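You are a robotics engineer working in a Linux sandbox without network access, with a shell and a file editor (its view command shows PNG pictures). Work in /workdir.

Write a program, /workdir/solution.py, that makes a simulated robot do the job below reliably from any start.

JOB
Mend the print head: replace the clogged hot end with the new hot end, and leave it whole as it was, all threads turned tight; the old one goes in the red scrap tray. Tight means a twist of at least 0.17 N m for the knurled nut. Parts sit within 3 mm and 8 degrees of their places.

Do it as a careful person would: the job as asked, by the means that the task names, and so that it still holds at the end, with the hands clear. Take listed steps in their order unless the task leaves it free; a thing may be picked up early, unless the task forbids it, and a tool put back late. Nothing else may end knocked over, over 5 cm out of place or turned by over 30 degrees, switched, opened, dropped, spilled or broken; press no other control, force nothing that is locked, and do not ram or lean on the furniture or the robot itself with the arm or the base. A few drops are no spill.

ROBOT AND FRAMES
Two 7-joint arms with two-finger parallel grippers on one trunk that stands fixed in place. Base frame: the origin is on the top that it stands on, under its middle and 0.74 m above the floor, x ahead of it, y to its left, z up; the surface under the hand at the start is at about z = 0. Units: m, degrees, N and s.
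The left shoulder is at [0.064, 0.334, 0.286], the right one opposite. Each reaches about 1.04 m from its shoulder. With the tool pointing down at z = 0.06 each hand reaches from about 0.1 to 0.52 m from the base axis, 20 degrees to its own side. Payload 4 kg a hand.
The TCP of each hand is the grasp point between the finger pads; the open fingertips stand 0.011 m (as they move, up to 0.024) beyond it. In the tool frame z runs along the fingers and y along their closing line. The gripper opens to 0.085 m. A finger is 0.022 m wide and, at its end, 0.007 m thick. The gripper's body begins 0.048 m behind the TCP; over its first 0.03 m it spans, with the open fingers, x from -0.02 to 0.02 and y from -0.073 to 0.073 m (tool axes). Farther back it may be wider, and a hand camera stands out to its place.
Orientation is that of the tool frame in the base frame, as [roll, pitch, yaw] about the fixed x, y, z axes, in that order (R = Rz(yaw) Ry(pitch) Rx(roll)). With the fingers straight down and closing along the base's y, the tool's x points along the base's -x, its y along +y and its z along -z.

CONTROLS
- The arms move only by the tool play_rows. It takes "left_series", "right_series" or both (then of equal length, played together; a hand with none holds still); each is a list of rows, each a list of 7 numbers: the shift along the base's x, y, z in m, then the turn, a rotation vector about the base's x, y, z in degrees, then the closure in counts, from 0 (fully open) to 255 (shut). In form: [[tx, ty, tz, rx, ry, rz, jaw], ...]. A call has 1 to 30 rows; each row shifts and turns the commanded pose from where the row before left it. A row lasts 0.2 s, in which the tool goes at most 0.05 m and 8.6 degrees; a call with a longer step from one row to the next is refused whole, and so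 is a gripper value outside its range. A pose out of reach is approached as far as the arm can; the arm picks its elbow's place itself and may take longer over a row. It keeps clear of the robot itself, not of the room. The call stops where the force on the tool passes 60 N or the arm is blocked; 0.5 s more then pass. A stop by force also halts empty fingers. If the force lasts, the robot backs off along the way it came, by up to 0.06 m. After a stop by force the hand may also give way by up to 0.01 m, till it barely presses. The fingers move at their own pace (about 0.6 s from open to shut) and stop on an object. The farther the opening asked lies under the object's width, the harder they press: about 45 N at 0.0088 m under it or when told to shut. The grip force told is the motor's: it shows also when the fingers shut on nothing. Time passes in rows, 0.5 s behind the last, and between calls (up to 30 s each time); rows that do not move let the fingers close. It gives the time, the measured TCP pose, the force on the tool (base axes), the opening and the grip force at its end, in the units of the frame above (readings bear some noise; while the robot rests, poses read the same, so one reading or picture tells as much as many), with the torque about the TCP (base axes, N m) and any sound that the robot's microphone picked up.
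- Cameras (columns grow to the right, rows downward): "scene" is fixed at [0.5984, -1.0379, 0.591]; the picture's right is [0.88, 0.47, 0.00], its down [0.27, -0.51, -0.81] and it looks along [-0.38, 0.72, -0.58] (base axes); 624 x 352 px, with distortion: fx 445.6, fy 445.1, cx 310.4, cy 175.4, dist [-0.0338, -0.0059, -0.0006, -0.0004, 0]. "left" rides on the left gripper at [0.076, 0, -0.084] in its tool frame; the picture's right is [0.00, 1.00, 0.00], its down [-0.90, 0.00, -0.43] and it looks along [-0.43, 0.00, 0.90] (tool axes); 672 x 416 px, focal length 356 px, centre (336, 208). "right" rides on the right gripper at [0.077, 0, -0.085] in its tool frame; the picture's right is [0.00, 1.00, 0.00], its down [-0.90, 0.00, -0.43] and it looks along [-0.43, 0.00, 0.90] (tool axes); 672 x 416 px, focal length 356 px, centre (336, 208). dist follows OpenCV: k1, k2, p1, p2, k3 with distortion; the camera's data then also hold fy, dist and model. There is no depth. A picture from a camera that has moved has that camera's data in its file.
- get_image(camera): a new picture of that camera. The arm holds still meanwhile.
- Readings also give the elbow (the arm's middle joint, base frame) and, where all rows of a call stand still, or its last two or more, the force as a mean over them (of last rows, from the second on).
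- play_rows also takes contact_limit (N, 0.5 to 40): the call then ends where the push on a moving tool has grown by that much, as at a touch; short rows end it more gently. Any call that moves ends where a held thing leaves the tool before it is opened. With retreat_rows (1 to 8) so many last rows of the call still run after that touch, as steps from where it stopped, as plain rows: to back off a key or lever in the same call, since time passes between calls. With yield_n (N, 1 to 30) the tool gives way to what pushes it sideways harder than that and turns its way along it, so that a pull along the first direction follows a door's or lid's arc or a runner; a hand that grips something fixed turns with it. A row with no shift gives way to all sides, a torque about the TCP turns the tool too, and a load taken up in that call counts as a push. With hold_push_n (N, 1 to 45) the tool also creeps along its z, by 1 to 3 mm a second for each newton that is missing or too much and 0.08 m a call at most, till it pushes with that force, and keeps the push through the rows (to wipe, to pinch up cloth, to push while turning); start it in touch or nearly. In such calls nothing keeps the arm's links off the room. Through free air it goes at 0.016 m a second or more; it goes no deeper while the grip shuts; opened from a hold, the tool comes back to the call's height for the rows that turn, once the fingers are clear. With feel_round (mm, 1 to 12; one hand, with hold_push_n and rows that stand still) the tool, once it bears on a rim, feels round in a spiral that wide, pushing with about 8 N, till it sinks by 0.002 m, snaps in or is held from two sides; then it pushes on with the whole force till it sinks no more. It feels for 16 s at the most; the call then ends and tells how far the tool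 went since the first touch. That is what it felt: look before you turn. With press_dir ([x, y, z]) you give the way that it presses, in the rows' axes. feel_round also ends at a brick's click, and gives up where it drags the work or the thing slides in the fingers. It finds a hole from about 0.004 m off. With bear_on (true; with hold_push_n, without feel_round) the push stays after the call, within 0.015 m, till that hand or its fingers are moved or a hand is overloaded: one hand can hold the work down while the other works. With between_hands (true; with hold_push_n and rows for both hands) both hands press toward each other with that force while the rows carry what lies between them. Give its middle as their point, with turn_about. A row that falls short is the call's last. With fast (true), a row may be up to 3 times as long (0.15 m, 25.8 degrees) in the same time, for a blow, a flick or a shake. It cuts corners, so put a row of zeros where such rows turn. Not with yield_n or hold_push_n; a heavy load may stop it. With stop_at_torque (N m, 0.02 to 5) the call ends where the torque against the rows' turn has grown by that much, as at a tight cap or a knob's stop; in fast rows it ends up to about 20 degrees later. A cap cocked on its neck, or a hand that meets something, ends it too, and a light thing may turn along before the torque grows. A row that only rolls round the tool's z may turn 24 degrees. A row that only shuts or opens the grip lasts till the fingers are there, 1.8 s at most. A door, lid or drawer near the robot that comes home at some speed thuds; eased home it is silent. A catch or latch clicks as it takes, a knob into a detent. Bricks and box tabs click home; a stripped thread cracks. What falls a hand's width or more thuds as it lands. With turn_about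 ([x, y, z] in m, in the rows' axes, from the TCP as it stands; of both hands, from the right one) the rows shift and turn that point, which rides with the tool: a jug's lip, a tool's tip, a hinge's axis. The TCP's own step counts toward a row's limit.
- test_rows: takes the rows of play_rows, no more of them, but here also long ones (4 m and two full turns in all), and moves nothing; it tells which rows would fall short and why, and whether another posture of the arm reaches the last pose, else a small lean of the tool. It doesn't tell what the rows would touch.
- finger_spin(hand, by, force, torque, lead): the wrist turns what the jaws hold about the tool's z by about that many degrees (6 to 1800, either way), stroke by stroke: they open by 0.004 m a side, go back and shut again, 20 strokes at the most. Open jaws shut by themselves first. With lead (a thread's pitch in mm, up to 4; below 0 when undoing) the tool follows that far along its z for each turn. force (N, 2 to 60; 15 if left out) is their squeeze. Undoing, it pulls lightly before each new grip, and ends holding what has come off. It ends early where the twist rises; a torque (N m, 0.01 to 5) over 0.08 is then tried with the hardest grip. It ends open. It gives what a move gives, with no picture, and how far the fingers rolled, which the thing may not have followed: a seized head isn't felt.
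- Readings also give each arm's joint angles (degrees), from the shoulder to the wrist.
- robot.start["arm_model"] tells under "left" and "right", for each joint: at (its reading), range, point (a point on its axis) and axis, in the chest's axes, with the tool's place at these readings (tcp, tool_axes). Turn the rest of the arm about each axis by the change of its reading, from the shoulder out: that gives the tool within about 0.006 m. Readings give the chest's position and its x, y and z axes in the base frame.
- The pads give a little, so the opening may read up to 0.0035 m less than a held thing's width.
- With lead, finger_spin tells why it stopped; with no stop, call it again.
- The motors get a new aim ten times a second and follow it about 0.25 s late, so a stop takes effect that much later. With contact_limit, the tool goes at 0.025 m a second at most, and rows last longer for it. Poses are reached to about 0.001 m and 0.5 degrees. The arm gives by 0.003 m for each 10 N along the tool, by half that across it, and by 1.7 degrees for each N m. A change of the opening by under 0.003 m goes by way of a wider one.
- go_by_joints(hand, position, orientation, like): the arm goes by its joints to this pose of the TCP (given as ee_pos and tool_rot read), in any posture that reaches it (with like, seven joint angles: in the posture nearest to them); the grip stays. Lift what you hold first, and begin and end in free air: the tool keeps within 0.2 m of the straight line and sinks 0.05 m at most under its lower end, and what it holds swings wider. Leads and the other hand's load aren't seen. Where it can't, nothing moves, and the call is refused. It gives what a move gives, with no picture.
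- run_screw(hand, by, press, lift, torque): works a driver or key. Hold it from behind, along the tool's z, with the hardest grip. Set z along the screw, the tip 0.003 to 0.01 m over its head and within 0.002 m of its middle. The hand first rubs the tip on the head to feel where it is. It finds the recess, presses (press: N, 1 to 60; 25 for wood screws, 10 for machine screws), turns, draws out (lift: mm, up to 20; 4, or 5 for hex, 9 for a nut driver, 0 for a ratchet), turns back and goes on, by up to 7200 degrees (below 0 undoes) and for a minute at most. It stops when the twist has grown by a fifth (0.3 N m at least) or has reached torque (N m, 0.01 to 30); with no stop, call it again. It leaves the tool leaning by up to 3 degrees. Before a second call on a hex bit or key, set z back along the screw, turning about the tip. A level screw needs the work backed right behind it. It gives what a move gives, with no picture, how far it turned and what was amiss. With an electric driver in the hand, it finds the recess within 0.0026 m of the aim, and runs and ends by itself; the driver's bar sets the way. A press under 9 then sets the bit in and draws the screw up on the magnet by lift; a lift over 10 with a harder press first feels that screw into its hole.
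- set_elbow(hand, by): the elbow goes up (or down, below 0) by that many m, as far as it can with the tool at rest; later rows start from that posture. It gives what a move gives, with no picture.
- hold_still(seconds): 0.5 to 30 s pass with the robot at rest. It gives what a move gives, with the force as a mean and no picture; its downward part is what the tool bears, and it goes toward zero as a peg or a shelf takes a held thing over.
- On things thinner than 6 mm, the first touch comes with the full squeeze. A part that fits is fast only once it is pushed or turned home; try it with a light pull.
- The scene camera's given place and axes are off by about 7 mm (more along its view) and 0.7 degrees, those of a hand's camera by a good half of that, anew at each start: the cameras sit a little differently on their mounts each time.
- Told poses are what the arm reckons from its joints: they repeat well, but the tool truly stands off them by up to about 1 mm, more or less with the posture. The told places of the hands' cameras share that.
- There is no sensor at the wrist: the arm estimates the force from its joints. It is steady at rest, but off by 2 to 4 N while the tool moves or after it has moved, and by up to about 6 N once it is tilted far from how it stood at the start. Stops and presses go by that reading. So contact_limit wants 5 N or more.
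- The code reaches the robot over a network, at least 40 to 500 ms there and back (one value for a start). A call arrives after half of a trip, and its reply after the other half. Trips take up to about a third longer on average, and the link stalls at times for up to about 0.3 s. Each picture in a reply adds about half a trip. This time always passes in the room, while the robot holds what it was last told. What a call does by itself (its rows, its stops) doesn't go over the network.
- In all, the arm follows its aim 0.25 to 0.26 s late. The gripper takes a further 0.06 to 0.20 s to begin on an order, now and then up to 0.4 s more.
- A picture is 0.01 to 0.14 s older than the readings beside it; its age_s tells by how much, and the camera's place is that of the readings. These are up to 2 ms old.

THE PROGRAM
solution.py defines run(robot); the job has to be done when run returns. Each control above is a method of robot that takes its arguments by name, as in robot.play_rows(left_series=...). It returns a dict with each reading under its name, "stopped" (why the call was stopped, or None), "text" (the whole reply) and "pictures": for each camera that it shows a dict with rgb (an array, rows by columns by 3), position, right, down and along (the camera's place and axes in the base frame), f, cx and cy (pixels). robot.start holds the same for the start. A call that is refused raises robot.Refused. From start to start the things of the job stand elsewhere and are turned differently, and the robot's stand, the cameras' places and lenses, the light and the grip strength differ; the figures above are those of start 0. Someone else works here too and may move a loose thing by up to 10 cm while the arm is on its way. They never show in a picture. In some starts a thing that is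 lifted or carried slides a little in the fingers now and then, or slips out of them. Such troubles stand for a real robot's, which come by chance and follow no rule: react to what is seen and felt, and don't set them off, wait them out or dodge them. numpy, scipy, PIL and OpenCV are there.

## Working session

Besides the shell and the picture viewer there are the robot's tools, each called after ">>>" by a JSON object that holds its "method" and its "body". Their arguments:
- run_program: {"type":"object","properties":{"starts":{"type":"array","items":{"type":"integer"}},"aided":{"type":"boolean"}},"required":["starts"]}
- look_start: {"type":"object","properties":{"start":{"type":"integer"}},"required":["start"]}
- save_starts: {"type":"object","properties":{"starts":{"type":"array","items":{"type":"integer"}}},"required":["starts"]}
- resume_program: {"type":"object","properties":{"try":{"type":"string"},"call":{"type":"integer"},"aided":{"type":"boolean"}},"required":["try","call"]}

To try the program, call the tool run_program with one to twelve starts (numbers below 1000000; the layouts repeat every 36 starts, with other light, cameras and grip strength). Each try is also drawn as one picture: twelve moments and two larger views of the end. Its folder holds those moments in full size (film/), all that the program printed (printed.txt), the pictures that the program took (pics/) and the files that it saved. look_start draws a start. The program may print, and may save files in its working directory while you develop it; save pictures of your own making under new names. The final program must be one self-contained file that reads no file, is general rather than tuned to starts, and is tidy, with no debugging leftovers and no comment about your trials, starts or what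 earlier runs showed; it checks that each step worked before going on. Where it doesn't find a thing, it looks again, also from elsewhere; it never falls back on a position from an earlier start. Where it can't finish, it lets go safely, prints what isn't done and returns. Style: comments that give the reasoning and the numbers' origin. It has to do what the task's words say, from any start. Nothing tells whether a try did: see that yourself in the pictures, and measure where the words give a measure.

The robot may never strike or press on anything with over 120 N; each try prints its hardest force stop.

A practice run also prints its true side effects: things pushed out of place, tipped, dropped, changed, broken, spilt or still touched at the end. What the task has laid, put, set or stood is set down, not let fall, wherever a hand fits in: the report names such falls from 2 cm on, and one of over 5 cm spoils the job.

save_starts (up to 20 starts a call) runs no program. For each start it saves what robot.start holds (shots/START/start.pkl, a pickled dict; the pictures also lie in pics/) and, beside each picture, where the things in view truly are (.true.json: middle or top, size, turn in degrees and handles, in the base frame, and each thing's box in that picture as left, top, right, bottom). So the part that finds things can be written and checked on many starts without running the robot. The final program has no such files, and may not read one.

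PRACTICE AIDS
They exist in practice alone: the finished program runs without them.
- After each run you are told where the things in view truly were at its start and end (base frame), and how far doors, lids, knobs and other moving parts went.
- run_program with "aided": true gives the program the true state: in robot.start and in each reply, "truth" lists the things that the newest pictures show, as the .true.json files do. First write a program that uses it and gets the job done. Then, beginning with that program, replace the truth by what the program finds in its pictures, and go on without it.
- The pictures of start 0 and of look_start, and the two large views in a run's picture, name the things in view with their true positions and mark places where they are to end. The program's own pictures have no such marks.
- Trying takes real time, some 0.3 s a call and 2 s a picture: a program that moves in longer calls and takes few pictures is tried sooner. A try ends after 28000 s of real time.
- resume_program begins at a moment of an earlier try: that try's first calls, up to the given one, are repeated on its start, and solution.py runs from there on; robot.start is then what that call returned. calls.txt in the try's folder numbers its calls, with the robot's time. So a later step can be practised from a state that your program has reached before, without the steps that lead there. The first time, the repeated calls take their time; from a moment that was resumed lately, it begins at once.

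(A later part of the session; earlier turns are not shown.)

```bash
cd /workdir && cat src/40_arm.py src/45_room.py
```

```text
# ---------------------------------------------------------------------------
# An arm with its hand and camera
# ---------------------------------------------------------------------------

UPPER_ARM, FOREARM, WRIST_TO_TCP = 0.4208, 0.3143, 0.3095    # from robot.start['arm_model']
WIDE_OPEN = 0.085
TOUCH = 6      # N; the force reading is off by up to 4 N on the move
HIGH = 0.34    # the leaflet, the tallest thing on the table, ends at 0.265


def downward(heading, lean=0.0):
    """Fingers down with the camera toward a heading, then leant about the closing line."""
    return turn(z=heading) @ turn(x=180) @ turn(y=lean)


def line(start, end, count):
    """Even steps from one pose to another, both included."""
    rotation = turn_between(start, end)
    return [shift(*(start + share * (end - start))[:3, 3]) @ turn(*share * rotation) @ shift(*-start[:3, 3]) @ start
            for share in np.linspace(0, 1, count + 1)]


def paced(curve, stops, step):
    """A path through the stops, in rows of at most this step and 8 of the 8.6 degrees allowed."""
    path = []
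    for start, end in zip(stops, stops[1:]):
        fine = curve(start, end, 12)
        rows = max(max(np.linalg.norm((b - a)[:3, 3]) / step, angle_between(a, b) / 8)
                   for a, b in zip(fine, fine[1:]))
        path[-1:] = curve(start, end, int(12 * rows) + 1)
    return path


class Arm:
    def __init__(self, robot, name):
        self.robot, self.name = robot, name
        model = robot.start['arm_model'][name]
        self.shoulder = np.r_[model['point'][0][:2], model['point'][1][2]] + robot.start['chest position']
        self.sense = -np.dot(model['axis'][6], model['tool_axes'][2])    # the arms are mirror images
        self.jaw = 0.0
        self.part = None                   # what it holds
        self.gripped = self.hold = None    # that part's pose in the tool's frame, at first and now
        self.refused = []                  # poses to which no way was found
        self.read(robot.start)
        self.mount = inverse(self.pose) @ told_camera(robot.start['pictures'][name])
        self.rest_azimuth, self.resting = self.posture(self.pose)[0], False

    def read(self, reply):
        self.pose = shift(*reply[f'{self.name}_ee_pos'])
        self.pose[:3, :3] = Rotation.from_euler('xyz', reply[f'{self.name}_tool_rot'], degrees=True).as_matrix()
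        self.opening = reply[f'{self.name}_grip_width']
        self.wound = self.sense * reply[f'{self.name}_joint angles'][6]
        self.stopped = reply['stopped'] or ''
        if self.part and ('left the tool' in self.stopped or self.opening < 4 * MM):
            part, self.part = self.part, None
            part.pose = self.pose @ self.hold
            raise part.lost(f'slipped out of the {self.name} hand')

    def rows(self, path):
        """The argument of play_rows or test_rows for a path that begins where the hand is."""
        return {f'{self.name}_series': [np.r_[(b - a)[:3, 3], turn_between(a, b), self.jaw].tolist()
                                        for a, b in zip(path, path[1:])]}

    def play(self, path, **limits):
        """Follows a path and tells whether one of the given limits ended it."""
        self.resting = False
        for first in range(0, len(path) - 1, 30):
            self.read(self.robot.play_rows(**self.rows(path[first:first + 31]), **limits))
            if self.stopped and not limits:
                raise Trouble(f'the {self.name} arm was stopped: {self.stopped}')
            if self.stopped:
                return True
        return False

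    def can_follow(self, path, *onward):
        picks = np.unique(np.linspace(0, len(path) - 1, 31 - len(onward)).round().astype(int))
        return 'fall short' not in self.robot.test_rows(**self.rows([*np.array(path)[picks], *onward]))['text']

    def move(self, goal, step=0.02, **limits):
        return self.play(paced(line, [self.pose, goal], step), **limits)

    def wait(self):
        """Right after a move the reading may still be 0.8 mm from where the hand comes to rest."""
        self.read(self.robot.hold_still(seconds=0.5))

    def settle(self, goal):
        """Takes out what is left of a move's error; the joints stick below about 0.3 mm."""
        for _ in range(3):
            self.wait()
            if apart(self.pose, goal) < 0.25 * MM and np.linalg.norm(turn_between(self.pose, goal)) < 0.3:
                return
            self.move(goal)
        self.wait()

    def home_in(self, goal):
        """Comes down to a pose and tells whether it touched something on the way.

        Joint friction drags a sinking hand up to 1 mm aside. Each stage takes that out
        while going on downward, so that the friction stays as it is.
        """
        for above in (4 * MM, 2 * MM, 0):
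            if self.move(raised(goal, above), 3 * MM, contact_limit=TOUCH + 2):
                return True
        return False

    def spin(self, **options):
        """Turns what is between the fingers and tells whether it resisted with the twist asked for."""
        self.read(self.robot.finger_spin(hand=self.name, **options))
        return 'rose to the torque' in self.stopped

    def set_jaw(self, opening):
        """Sets the opening for the rows that follow."""
        self.jaw = float(np.clip(255 * (1 - opening / WIDE_OPEN), 0, 255))

    def open_to(self, opening):
        self.set_jaw(opening)
        self.play([self.pose] * 3)

    def picture(self):
        self.wait()
        return View(self.robot.get_image(camera=self.name)['pictures'][self.name], self)

    def balls(self):
        """The hand with what it holds, or with the fingers both as they are and as they will be."""
        other = self.part.balls(self.hold) if self.part else hand_balls(WIDE_OPEN * (1 - self.jaw / 255))
        return np.vstack([hand_balls(self.opening), other])

    def posture(self, tool):
        """A pose as the arm has it: the wrist's azimuth and radius round the shoulder, the
        TCP's height, the hand's lean (two numbers) and its twist, which joint 7 takes up."""
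        wrist = (tool @ shift(z=-WRIST_TO_TCP))[:3, 3] - self.shoulder
        local = turn(z=-bearing(wrist)) @ tool @ turn(x=180)
        lean = unit(np.cross(UP, local[:3, 2])) * tilt(local)
        twist = bearing((turn(*-lean) @ local)[:, 0])
        return np.r_[bearing(wrist), np.hypot(*wrist[:2]), tool[2, 3], lean[:2], twist]

    def present_posture(self):
        """Spinning a nut can leave the twist beyond half a turn; joint 7 tells on which side."""
        posture = self.posture(self.pose)
        return np.r_[posture[:5], self.wound + wrap(posture[5] - self.wound)]

    def pose_of(self, azimuth, radius, z, lean_x=0.0, lean_y=0.0, twist=0.0):
        wrist = shift(*self.shoulder) @ turn(z=azimuth) @ shift(x=radius)
        return at_height(wrist @ turn(lean_x, lean_y) @ downward(twist) @ shift(z=WRIST_TO_TCP), z)

    def rest_pose(self):
        return self.pose_of(self.rest_azimuth, 0.37, HIGH)

    def nearest_first(self, twists):
        return sorted(twists, reverse=bool(self.wound > 0))

    def swing(self, start, end, count):
        """A path between two postures: it stays in reach and never winds the wrist past its end."""
        return [self.pose_of(*posture) for posture in np.linspace(start, end, count + 1)]

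    def strain(self, tools):
        """For a stack of poses, how near the arm is to a limit: 0 at ease, 1 at the limit."""
        wrist = tools[:, :3, 3] - WRIST_TO_TCP * tools[:, :3, 2] - self.shoulder
        span, along = np.linalg.norm(wrist, axis=1), unit(wrist)
        ahead = ((UPPER_ARM ** 2 - FOREARM ** 2) / span + span)[:, None] / 2
        elbow = ahead * along + np.sqrt(np.maximum(UPPER_ARM ** 2 - ahead ** 2, 0)) * unit(UP - along * along[:, 2:])
        forearm, outward = (np.einsum('ni,nij->jn', unit(v), tools[:, :3, :3])
                            for v in (wrist - elbow, wrist * [1, 1, 0]))
        bend = np.degrees(np.arccos(forearm[2]))
        # The joints end at spans of 0.245 and 0.735 m, a bend of 117 and a twist of 175 degrees.
        # With hardly any bend the wrist is singular and has to spin to follow the hand.
        measures = ((span, 0.33, 0.27), (span, 0.66, 0.72), (bend, 95, 113), (bend, 25, 8),
                    (abs(bearing(forearm)), 100, 155), (abs(bearing(outward)), 100, 155),
                    (abs(bearing(wrist.T)), 85, 105))
        return np.max([(value - easy) / (limit - easy) for value, easy, limit in measures], axis=0).clip(0)


# ---------------------------------------------------------------------------
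# Parts, the ways to hold them, and what the hands must keep clear of
# ---------------------------------------------------------------------------

LEANS = range(-50, 51, 10)    # a grip leant by 40 and set down leant by 50 rights a fallen part
UPRIGHT, UPSIDE_DOWN = np.eye(4), turn(y=180)
ON_EDGE = [turn(x=90), turn(x=-90), turn(y=90), turn(y=-90)]
TIPPING = [turn(y=45), turn(y=-45)]    # a hot end, 22 by 16 mm, falls flat from any tilt under 54 degrees
PAD = np.array([[x, 0, -back] for x in range(-10, 11, 2) for back in range(0, 37, 2) if abs(x) - back < 9]) * MM


class Part:
    """A loose part. closings are the directions, in its frame, along which the pads may
    close on it, and depth is how many mm they reach down its sides."""

    def __init__(self, name, shape, colours, closings, depth):
        self.name, self.shape, self.colours = name, shape, colours
        self.closings, self.depth = np.vstack([closings, np.negative(closings)]), depth * MM
        self.width, self.height = 2 * shape.high[0], shape.high[2]
        self.opening = self.width + 0.010
        self.middle = UP * self.height / 2
        self.points = np.array(list(itertools.product(*np.linspace(shape.low, shape.high, 4).T)))
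        self.is_hot_end = shape in (NEW_HOT_END, OLD_HOT_END)
        self.pose = self.last_seen = self.seat = None    # no pose while it is held or lost

    def lost(self, why):
        """Forgets where it is, so that it will be searched for, and gives the trouble to raise."""
        self.pose, self.last_seen = None, self.pose
        return Trouble(f'the {self.name} {why}')

    def block(self, pose):
        return inverse(pose), self.shape.low, self.shape.high, 0

    def balls(self, pose):
        return np.c_[apply(pose, self.points), np.zeros(len(self.points))]

    def on_stud(self):
        return self.shape is NUT and self.pose is not None and apart(self.pose, self.seat) < 2 * MM \
            and tilt(self.pose) < 8 and (self.pose - self.seat)[2, 3] < 7 * MM

    def seated(self):
        """Well within the 3 mm and 8 degrees that the job allows; a nut may stop at any turn."""
        return (self.pose is not None and np.linalg.norm((self.pose - self.seat)[:3, 3]) < 2 * MM
                and (tilt(self.pose) if self.shape is NUT else angle_between(self.pose, self.seat)) < 5)

    def plainest(self, pose):
        """Of the poses that look alike: a nut's with x level, a hot end's more upright one,
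        and for the others the one that is least turned from how they were last seen."""
        if self.shape is NUT:
            return pose @ turn(z=bearing(pose[2, :2]) + 90)
        if self.is_hot_end:
            return min((pose, pose @ shift(z=self.height) @ UPSIDE_DOWN), key=tilt)
        return min((pose @ turn(z=yaw) for yaw in range(0, 360, 180 if self.shape is CLAMP else 90)),
                   key=lambda twin: angle_between(twin, self.last_seen))

    def held_square(self, hold):
        """Whether it sits straight enough in the fingers to be fitted; a nut is spun about their axis."""
        off_axis, lean = (2 * MM, 4) if self.shape is NUT else (6 * MM, 8)
        return (abs(apply(hold, self.middle)[0]) < off_axis and tilt(hold) > 180 - lean
                and abs(hold[2, 3] - tip_reach(self.width) - self.height + self.depth) < 2.5 * MM)

    def grips(self, pose, leans=LEANS, slide=0.0):
        """The tool's poses, in the part's frame, that take it from above as it lies, slide off its middle."""
        level = min([UPRIGHT, UPSIDE_DOWN] + ON_EDGE, key=lambda attitude: tilt(pose @ attitude.T))
        middle, top = apply(level, self.middle), apply(level, self.shape.corners)[:, 2].max()
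        grips = []
        for across, lean in itertools.product(apply(level, self.closings), leans):
            if abs(across[2]) < 0.01:
                tool = downward(bearing(across) + 90, lean)
                pad = apply(tool, PAD + UP * tip_reach(self.width))
                rise = top - self.depth - pad[:, 2].min()
                # The patch of the pad that meets the part is centred on it.
                touch = pad[pad[:, 2] + rise < top].mean(axis=0) + slide * np.cross(UP, across)
                grips.append(level.T @ shift(*(middle - touch)[:2], rise) @ tool)
        return np.array(grips).reshape(-1, 4, 4)


def hand_balls(opening):
    """Rows of (x, y, z, radius) that fill the hand, in the tool's frame."""
    tip, gap = tip_reach(opening) / MM, opening / 2 / MM
    finger = np.array([*itertools.product((-7.5, 0, 7.5), [gap + 3.5], tip - np.array([4, 13, 23, 33]), [3.5]),
                       *itertools.product((-3, 3), [gap + 9], tip - np.array([16, 26, 36]), [5.5]),
                       *itertools.product((-5, 5), (gap + 10, gap + 23), [tip - 51], [10]),
                       *itertools.product((-7, 7), (22, 40, 56), [-72], [14])])
    body = [(0, 0, -68, 20), (0, 0, -115, 44), (-35, 0, -105, 28)] + [(0, 0, -z, 50) for z in (160, 210, 260, 310)]
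    cameras = [(79, 0, -103, 24), (65, -25, -165, 28), (65, 25, -165, 28)]
    return np.vstack([finger, finger * [1, -1, 1, 1], body, cameras]) * MM


def block(pose, half_x, half_y, top, margin=0.0):
    """An obstacle in mm that reaches down into the table, with a margin all round."""
    high = np.array([half_x, half_y, top]) * MM
    return inverse(pose), np.r_[-high[:2], -1], high, margin * MM


TABLE = block(np.eye(4), 2000, 2000, 0)


def distances(blocks, points):
    """From each block to each of the points."""
    columns = np.ascontiguousarray(points.reshape(-1, 3).T)
    for into, low, high, margin in blocks:
        local = into[:3, :3] @ columns + (into[:3, 3] - (low + high) / 2)[:, None]
        beyond = np.maximum(np.abs(local) - (high - low)[:, None] / 2, 0)
        yield np.sqrt(np.einsum('in,in->n', beyond, beyond)).reshape(points.shape[:-1]) - margin


def clearances(blocks, tools, balls):
    """For each block and pose of the tool, the gap that the balls leave."""
    return np.array([(gaps - balls[:, 3]).min(axis=-1) for gaps in distances(blocks, apply(tools, balls[:, :3]))])


class Room:
    """What is known of the things on the table."""

    def __init__(self, arms):
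        self.arms = arms
        x, y, z = np.eye(3)
        all_round = np.c_[circle(1, corners=12), np.zeros(12)][:6]
        self.nuts = [Part(f'{which} nut', NUT, [YELLOW], all_round, 11.5) for which in ('first', 'second')]
        self.guard = Part('fan guard', GUARD, [YELLOW], [x, y], 7)
        self.fan = Part('fan', FAN, [DARK], [x, y], 12)
        self.clamp = Part('clamp', CLAMP, [TEAL], [x, y], 18)
        # A hot end lies between two guides of 4 mm, which the fingertips must stay above.
        self.old = Part('clogged hot end', OLD_HOT_END, [BROWN], [x, z], 9)
        self.new = Part('new hot end', NEW_HOT_END, [RED, BLUE], [x, z], 9)
        self.parts = self.nuts + [self.guard, self.fan, self.clamp, self.old, self.new]
        self.head = self.leaflet = self.tray = self.bare = None
        self.uneven = []                     # poses where something unseen was felt
        self.kept_free = np.zeros((0, 4))    # balls where the hands will be with the hot ends

    def posts(self, arm=None):
        """The robot as obstacles for an arm: the trunk, the arms' columns and the other arm at
        rest, all as wide as the robot itself keeps clear of them."""
        posts = [block(shift(*xy), 0, 0, 1000, 60) for xy in [(0, 0)] + [a.shoulder[:2] for a in self.arms]]
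        return posts + [block(shift(*other.shoulder) @ turn(z=other.rest_azimuth) @ shift(x=0.23), 230, 0, 1000, 60)
                        for other in self.arms if arm and other is not arm]

    def set_head(self, head):
        """Places the whole head, with its parts in their seats."""
        self.head = head
        seats = [(*stud, NUT_Z) for stud in STUDS] + [(0, 0, z) for z in (GUARD_Z, FAN_Z, CLAMP_Z, HOT_END_Z)]
        for part, seat in zip(self.parts, seats):
            part.pose = part.seat = head @ shift(*np.multiply(seat, MM))
        self.new.seat = self.old.seat

    def margin_in_tray(self, poses):
        """How far the old hot end in these poses stays from the walls; inside, the tray is 92 by 122 mm."""
        corners = apply(inverse(self.tray) @ poses, OLD_HOT_END.corners)
        return ([0.046, 0.061] - np.abs(corners[..., :2])).min(axis=(-1, -2))

    def others(self, part):
        return [other for other in self.parts if other is not part and other.pose is not None]

    def blocks(self, without=None):
        """The things on the table as obstacles."""
        blocks = [part.block(part.pose) for part in self.others(without)]
        if self.head is not None:
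            # The carriage plate reaches out 50 mm under the nozzle and 40 mm the other way.
            blocks += [block(at_height(self.new.seat, 0) @ shift(y=-5 * MM), 42, 45, 30),
                       block(self.head, 130, 10, 23, 1), block(self.head, 38, 26, CLAMP_Z)]
            blocks += [block(self.head @ shift(x=x * MM), 13, 33, 8) for x in (-116, 116)]    # the rail's feet
            blocks += [block(self.head @ shift(x * MM, y * MM), 2, 2, STUD_TIP_Z) for x, y in STUDS]
        if self.leaflet is not None:
            blocks.append(block(self.leaflet @ SHEET_LEAN @ shift(y=0.149), 210, 149, 0, 12))
        if self.tray is not None:
            blocks.append(block(self.tray, 50, 65, 4))
            blocks += [block(self.tray @ shift(x=x * MM), 2, 65, 22, 2) for x in (-48, 48)]
            blocks += [block(self.tray @ shift(y=y * MM), 50, 2, 22, 2) for y in (-63, 63)]
        return blocks

    def has_space(self, part, pose):
        """Whether a part could really be there, rather than inside the table or another thing."""
        core = apply(pose, part.middle + 0.7 * (part.points - part.middle))
        return np.mean(np.min(list(distances(self.blocks(part) + [TABLE], core)), axis=0) <= 0) < 0.2

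    def effort(self, arm, tools, opening, without=None):
        """How awkward each of an array of poses is for an arm; infinite where it is impossible."""
        stack, balls = tools.reshape(-1, 4, 4), hand_balls(opening)
        strain = arm.strain(stack)
        strain[stack[:, 2, 2] > -0.5] = 1    # hands come from above, leant by 60 degrees at most
        for refused in arm.refused:
            strain[(apart(stack, refused) < 0.02) & (angle_between(stack, refused) < 12)] = 1
        effort = np.where(strain < 1, 2 * strain ** 2 + np.arccos(np.clip(-stack[:, 2, 2], -1, 1)), np.inf)
        blocks = self.blocks(without) + self.posts(arm) + [TABLE]
        for some in np.array_split(np.flatnonzero(strain < 1), len(stack) // 500 + 1):
            gaps = clearances(blocks, stack[some], balls)
            effort[some] += np.where(gaps > 1 * MM, (1 - gaps / 0.02).clip(0) ** 2, np.inf).sum(axis=0)
        return effort.reshape(tools.shape[:-2])

    def spots(self, part, attitudes):
        """Poses for a part on bare table, and what it costs that other things are near."""
        turns = np.array([lying(part.shape, turn(z=yaw) @ attitude, (0, 0))
                          for yaw in range(0, 360, 30) for attitude in attitudes])
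        poses = np.array([shift(*place) @ turns for place in self.bare.places()]).reshape(-1, 4, 4)
        margins = self.bare.margin(apply(poses, part.points)).min(axis=1)
        poses, margins = poses[margins > 0.004], margins[margins > 0.004]
        gaps = clearances(self.blocks(part) + self.posts(), poses, part.balls(UPRIGHT)).min(axis=0)
        costs = np.where(gaps > 0.008, (1 - np.minimum(gaps, margins + 0.008) / 0.03).clip(0), np.inf)
        costs += sum(20 * (apart(poses, pose) < 0.05) for pose in self.uneven)
        if not part.is_hot_end and len(self.kept_free):
            costs += 20 * (clearances([part.block(UPRIGHT)], inverse(poses), self.kept_free)[0] < 0.01)
        return poses[np.isfinite(costs)], costs[np.isfinite(costs)]

    def things(self, without=None):
        """(shape, pose) of what may hide a part or be mistaken for it."""
        things = [(part.shape, part.pose) for part in self.others(without)]
        things += [(CARRIAGE, self.head), (STUD_SHAPE, self.head), (TRAY, self.tray)]
        if self.leaflet is not None:
            things.append((SHEET, self.leaflet @ SHEET_LEAN))
        return [(shape, pose) for shape, pose in things if pose is not None and shape is not without]

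    def out_of_sight(self, eye, points, without=None):
        return np.any([shape.hides(apply(inverse(pose), eye), apply(inverse(pose), points))
                       for shape, pose in self.things(without)], axis=0)

    def hidden(self, view, without=None):
        """The pixels that the fingers or other known things account for."""
        hidden = view.fingers.copy()
        for shape, pose in self.things(without):
            colours = range(9) if shape is SHEET else [prism.colour for prism in shape.prisms if prism.colour]
            hidden |= grown(view.cover(shape, pose), 4) & np.isin(view.colours, [*colours, DARK])
        return hidden
```

```bash
cd /workdir && cat src/50_mover.py src/55_finder.py
```

```text
# ---------------------------------------------------------------------------
# Getting about
# ---------------------------------------------------------------------------

class Mover:
    """Takes one hand at a time through free air while the other rests out of the way."""

    def __init__(self, arms, room):
        self.arms, self.room = arms, room

    def travel(self, arm, goal, *onward):
        """Goes to a goal, provided that the arm will reach the onward poses from there too."""
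        for other in self.arms:
            if other is not arm:
                self.rest(other)
        self._go(arm, goal, *onward)

    def rest(self, arm):
        if not arm.resting:
            self._go(arm, arm.rest_pose())
            arm.resting = True

    def _go(self, arm, goal, *onward):
        for path in itertools.islice(self._routes(arm, goal), 8):
            if arm.can_follow(path, *onward):
                arm.play(path)
                if np.linalg.norm((goal - arm.pose)[:3, 3]) < 4 * MM and angle_between(goal, arm.pose) < 3:
                    return
                break
        arm.refused.append(goal)
        raise Trouble(f'the {arm.name} hand cannot get to {goal[:3, 3].round(3)}')

    def _routes(self, arm, goal):
        """Up, across and down, no higher than the things on the way need. After the direct route
        come ever longer ones, on which the hand turns where it is clear of the robot's posts."""
        start, balls, blocks = arm.pose, arm.balls(), self.room.blocks() + [TABLE]
        step = 0.015 if arm.part else 0.035
        first, last = arm.present_posture(), arm.posture(goal)
        detours = [[np.r_[azimuth, radius, end[2:5], np.clip(end[5], -150, 150)] for end in (first, last)]
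                   for azimuth in range(-90, 91, 10) for radius in (0.31, 0.4, 0.49, 0.58)]
        detours.sort(key=lambda stops: apart(start, arm.pose_of(*stops[0])) + apart(arm.pose_of(*stops[1]), goal))
        for stops in [[]] + detours:
            across = np.array(paced(arm.swing, [first, *stops, last], step))
            gaps = clearances(self.room.posts(arm), across, balls).min(axis=0)
            if gaps.min() < min(0, gaps[0], gaps[-1]) - 2 * MM:
                continue
            heights, low = across[:, 2, 3], np.arange(len(across))
            while len(low):
                low = low[(clearances(blocks, across[low], balls).min(axis=0) < 0.012) & (heights[low] < HIGH)]
                heights[low] += 0.005
            # One hump, begun a little early because the arm cuts corners.
            early = ndimage.maximum_filter1d(heights, 3)
            heights[:] = np.minimum(np.maximum.accumulate(early), np.maximum.accumulate(early[::-1])[::-1])
            yield paced(line, [start, across[0], *across, across[-1], goal], 1.2 * step)

    def look_at(self, arm, point, like, without=None, backs=(0.07, 0.11, 0.16)):
        """A view of a point from a pose near to like, with nothing in the way.

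        The camera's axis crosses the tool's 0.075 m beyond the TCP, so the tool is aimed at it.
        """
        choices = np.array(list(itertools.product(range(0, 360, 30), (0, 20, -20, 40), backs)))
        tools = np.array([shift(*point) @ downward(bearing(like[:, 1]) + 90 + swing, lean) @ shift(z=-back)
                          for swing, lean, back in choices])
        # Judged 25 mm lower than it is, to stay clear of a part that lies on top of what is known.
        costs = np.max([self.room.effort(arm, raised(tools, -0.025), opening)
                        for opening in np.linspace(0, WIDE_OPEN, 4)], axis=0)
        costs += angle_between(tools, like) / 60 + 15 * choices[:, 2] + np.where(arm.strain(tools) < 1, 0, np.inf)
        disc = point + np.c_[np.vstack([circle(radius) for radius in (0.01, 0.02, 0.03)]), np.zeros(72)]
        for i in np.flatnonzero(np.isfinite(costs)):
            costs[i] += 10 * self.room.out_of_sight((tools[i] @ arm.mount)[:3, 3], disc, without).mean()
        if np.isinf(costs.min()):
            raise Trouble(f'the {arm.name} hand cannot look at {point.round(3)}')
        return self.look_from(arm, tools[costs.argmin()])

    def look_from(self, arm, tool):
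        """Open fingers hide the least; they open only there, where there is room."""
        self.travel(arm, tool)
        if arm.jaw and not arm.part:
            arm.open_to(WIDE_OPEN)
        return arm.picture()

    def nearer_arm(self, point):
        """The arm that stands more at ease over a point."""
        def strain(arm):
            tool = shift(*point[:2], 0.12) @ downward(bearing(point - arm.shoulder))
            return arm.strain(tool[None])[0]
        return min(self.arms, key=strain)

    def look_round(self, point):
        """Four views from high over a point, a quarter turn apart: they cover 0.35 m all round."""
        arm, views = self.nearer_arm(point), []
        for twist in arm.nearest_first((-135, -45, 45, 135)):
            poses = np.array([arm.pose_of(azimuth, radius, HIGH, twist=twist)
                              for azimuth in range(-100, 101, 4) for radius in np.arange(0.3, 0.59, 0.04)])
            clear = poses[clearances(self.room.posts(arm), poses, hand_balls(WIDE_OPEN)).min(axis=0) > 0.01]
            views.append(self.look_from(arm, clear[apart(clear, shift(*point)).argmin()]))
        return views

# ---------------------------------------------------------------------------
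# Finding things, and finding them again
# ---------------------------------------------------------------------------

STANDING = [turn(z=yaw) for yaw in range(0, 360, 15)]
LYING = [yaw @ attitude for attitude in [UPRIGHT, UPSIDE_DOWN] + ON_EDGE for yaw in STANDING]
ASKEW = [turn(*vector) for vector in Rotation.random(400, 0).as_rotvec(degrees=True)]
RECOGNISED = 0.55    # a part in its true pose has a likeness of 0.7 to 0.9, anything else under 0.5


class Sighting:
    """Some views of a part, with what other things account for masked out."""

    def __init__(self, room, part, views):
        self.shape, self.views = part if part is TRAY else part.shape, views
        self.hidden = [room.hidden(view, part) for view in views]
        own = [prism.colour for prism in self.shape.prisms if prism.colour] + [DARK]
        self.covered = [view.fingers | ~grown(~hidden | np.isin(view.colours, own), 2)
                        for view, hidden in zip(views, self.hidden)]

    def overlap(self, pose):
        return np.mean([view.overlap(self.shape, pose, mask) for view, mask in zip(self.views, self.hidden)])

    def support(self, pose):
        return np.mean([view.support(self.shape, pose, mask) for view, mask in zip(self.views, self.covered)])

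    def fitted(self, pose, spread, pivot=None):
        """(likeness, pose) after fitting the edges; colours and edges count alike."""
        pose = fit_pose(list(zip(self.views, self.covered)), self.shape, pose, np.add(spread, 0.01), pivot)
        return (self.overlap(pose) + self.support(pose)) / 2, pose

    def tracked(self, pose, spread, pivot=None):
        """The better fit: from where it is expected, or from where its colours lead."""
        near = self.fitted(pose, spread, pivot)
        steps = np.where(np.array(spread) >= 1, 2, 0) * spread
        far = self.fitted(climb(self.overlap, pose, steps, pivot)[1], spread, pivot)
        return far if far[0] > near[0] + 0.03 else near


def nearest_to_rays(rays, guess):
    """The place nearest to sight lines, given as (eye, point); a guess settles what they leave open."""
    weights, pull = 0.001 * np.eye(3), 0.001 * guess
    for eye, point in rays:
        across = np.eye(3) - np.outer(unit(point - eye), unit(point - eye))
        weights, pull = weights + across, pull + across @ eye
    return np.linalg.solve(weights, pull)


def hub_label(view, pose):
    """The print on the fan's hub as seen from straight above, scaled for correlation."""
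    x, y = np.meshgrid(*[np.linspace(-6.5, 6.5, 33)] * 2)
    patch = sample(view.image.mean(axis=2), view.project(apply(pose, np.dstack([x, y, 15 + 0 * x]) * MM)))
    patch = cv2.GaussianBlur(patch, (0, 0), 1)[np.hypot(x, y) < 7.5]
    return unit(patch - patch.mean())


class Finder:
    def __init__(self, room, mover):
        self.room, self.mover = room, mover
        self.fan_label = None

    def wide_views(self, pose):
        """Sets of views round where a thing was last, then round the head and both ends of its rail."""
        for centre in [pose] + [self.room.head @ shift(x=x) for x in (0, 0.22, -0.22)]:
            yield self.mover.look_round(centre[:3, 3])

    def glimpses(self, thing, views, attitudes):
        """(overlap, pose) for what may be a part or the tray lying on the table, the best first."""
        shape, colours = (TRAY, [RED]) if thing is TRAY else (thing.shape, thing.colours)
        return best_first(entry for view in views
                          for entry in find_by_colour(view, self.room.hidden(view, thing), shape, colours, attitudes))

    def find_tray(self, sets_of_views):
        for views in sets_of_views:
            for overlap, pose in self.glimpses(TRAY, views, STANDING[:12])[:1]:
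                if overlap > 0.7:
                    sights = [(view, view.fingers) for view in views]
                    self.room.tray = fit_pose(sights, TRAY, pose, [3, 3, 0.01, 0.01, 0.01, 3])
                    return
        raise Trouble('the scrap tray was not found')

    def check_tray(self, view):
        """Corrects the tray's pose from a close view, or looks round for it if it has gone."""
        likeness, pose = Sighting(self.room, TRAY, [view]).tracked(self.room.tray, [2, 2, 0, 0, 0, 2])
        if likeness > RECOGNISED:
            self.room.tray = pose
        else:
            self.find_tray(self.wide_views(self.room.tray))

    def check(self, arm, part, like):
        """Looks at a part where it should be, corrects its pose and returns the view.

        One view gives two of three directions: on a stud the height is open, elsewhere the place.
        """
        spread = [0.3, 0.3, 2] if part.on_stud() else [2, 2, 0]
        spread += [0, 0, 0 if part.shape is NUT and abs(part.pose[2, 2]) > 0.9 else 3]
        for swing in (0, 90, -90):
            view = self.mover.look_at(arm, apply(part.pose, part.middle), turn(z=swing) @ like, part)
            likeness, pose = Sighting(self.room, part, [view]).tracked(part.pose, spread)
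            if likeness > RECOGNISED:
                part.pose = self.by_label(part, pose, view)
                return view
        raise part.lost('is not where it was')

    def by_label(self, part, pose, view):
        """Only its label tells the fan's four sides apart; it is learnt at the first look."""
        if part.shape is not FAN or tilt(pose) > 20:
            return pose
        if self.fan_label is None:
            self.fan_label = hub_label(view, pose)
        return max((pose @ turn(z=yaw) for yaw in range(0, 360, 90)),
                   key=lambda turned: hub_label(view, turned) @ self.fan_label)

    def search(self, part):
        """Finds a part that has fallen or was moved, however it lies."""
        for views in self.wide_views(part.last_seen):
            tried = []
            for overlap, pose in self.glimpses(part, views, LYING):
                if overlap > 0.3 and len(tried) < 3 and all(apart(pose, other) > 0.04 for other in tried):
                    tried.append(pose)
                    if self.examine(part, apply(pose, part.middle)):
                        return
        if not self.examine(part, apply(part.last_seen, part.middle)):
            raise Trouble(f'the {part.name} was not found')

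    def close_in(self, part, point):
        """Views from three sides of the part's colours near a point, and where in space these are."""
        arm = self.mover.nearer_arm(point)
        views = [self.mover.look_at(arm, point, downward(bearing(point - arm.shoulder) + twist), part, (0.1, 0.14, 0.18))
                 for twist in arm.nearest_first((-100, 0, 100))]
        rays = []
        for view in views:
            patches = best_first((area / (0.03 + np.linalg.norm(middle - point)), middle) for middle, area
                                 in view.patches(part.colours, self.room.hidden(view, part), point[2])
                                 if np.linalg.norm(middle - point) < 0.1)
            rays += [(view.camera[:3, 3], middle) for _, middle in patches[:1]]
        return views, nearest_to_rays(rays, point)

    def examine(self, part, point):
        """Tells whether the part is near a point, and if so sets its pose."""
        views, middle = self.close_in(part, point)
        if 0.025 < np.linalg.norm(middle - point) < 0.12 and middle[2] > 0:
            views, middle = self.close_in(part, middle)
        sighting = Sighting(self.room, part, views)
        flat = [lying(part.shape, attitude, middle) for attitude in LYING]
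        level, askew = ([shift(*middle) @ attitude @ shift(*-part.middle) for attitude in attitudes]
                        for attitudes in (LYING, ASKEW))
        fits = []
        # Flat on the table and back in its seat are the simpler explanations, so they have a head start.
        for poses, spread, bonus in ((flat, [3, 3, 0, 0, 0, 5], 0.04), ([part.seat], [1, 1, 2, 0, 0, 1], 0.04),
                                     (level, [3, 3, 3, 6, 6, 6], 0), (askew, [3, 3, 3, 6, 6, 6], 0),
                                     ([part.seat], [3, 3, 3, 6, 6, 6], 0)):
            for pose in sorted(poses, key=sighting.overlap)[-10:]:
                likeness, pose = sighting.tracked(pose, spread, shift(*apply(pose, part.middle)))
                fits.append((likeness + bonus if len(poses) == 1 or self.room.has_space(part, pose) else 0, pose))
        likeness, pose = best_first(fits)[0]
        if likeness > RECOGNISED:
            part.pose = self.by_label(part, part.plainest(pose), views[-1])
        return likeness > RECOGNISED

    def measure_hold(self, arm):
        """Sees how a part sits between the pads.

        One picture hardly tells height from a shift across the fingers. The grip fixes the
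        latter to about 0.5 mm, whereas weight and squeeze can slide a part down or up.
        """
        view = arm.picture()
        sighting, pivot = Sighting(self.room, arm.part, [view]), view.tool @ shift(z=tip_reach(arm.opening) - 0.005)
        likeness, pose = best_first(sighting.fitted(raised(view.tool @ arm.gripped, by * MM), [0.3, 0.2, 2, 0, 2, 0], pivot)
                                    for by in range(-12, 7, 2))[0]
        if likeness > RECOGNISED:
            arm.hold = inverse(view.tool) @ pose
        view.fingers |= grown(view.cover(arm.part.shape, view.tool @ arm.hold), 4)
        return view
```

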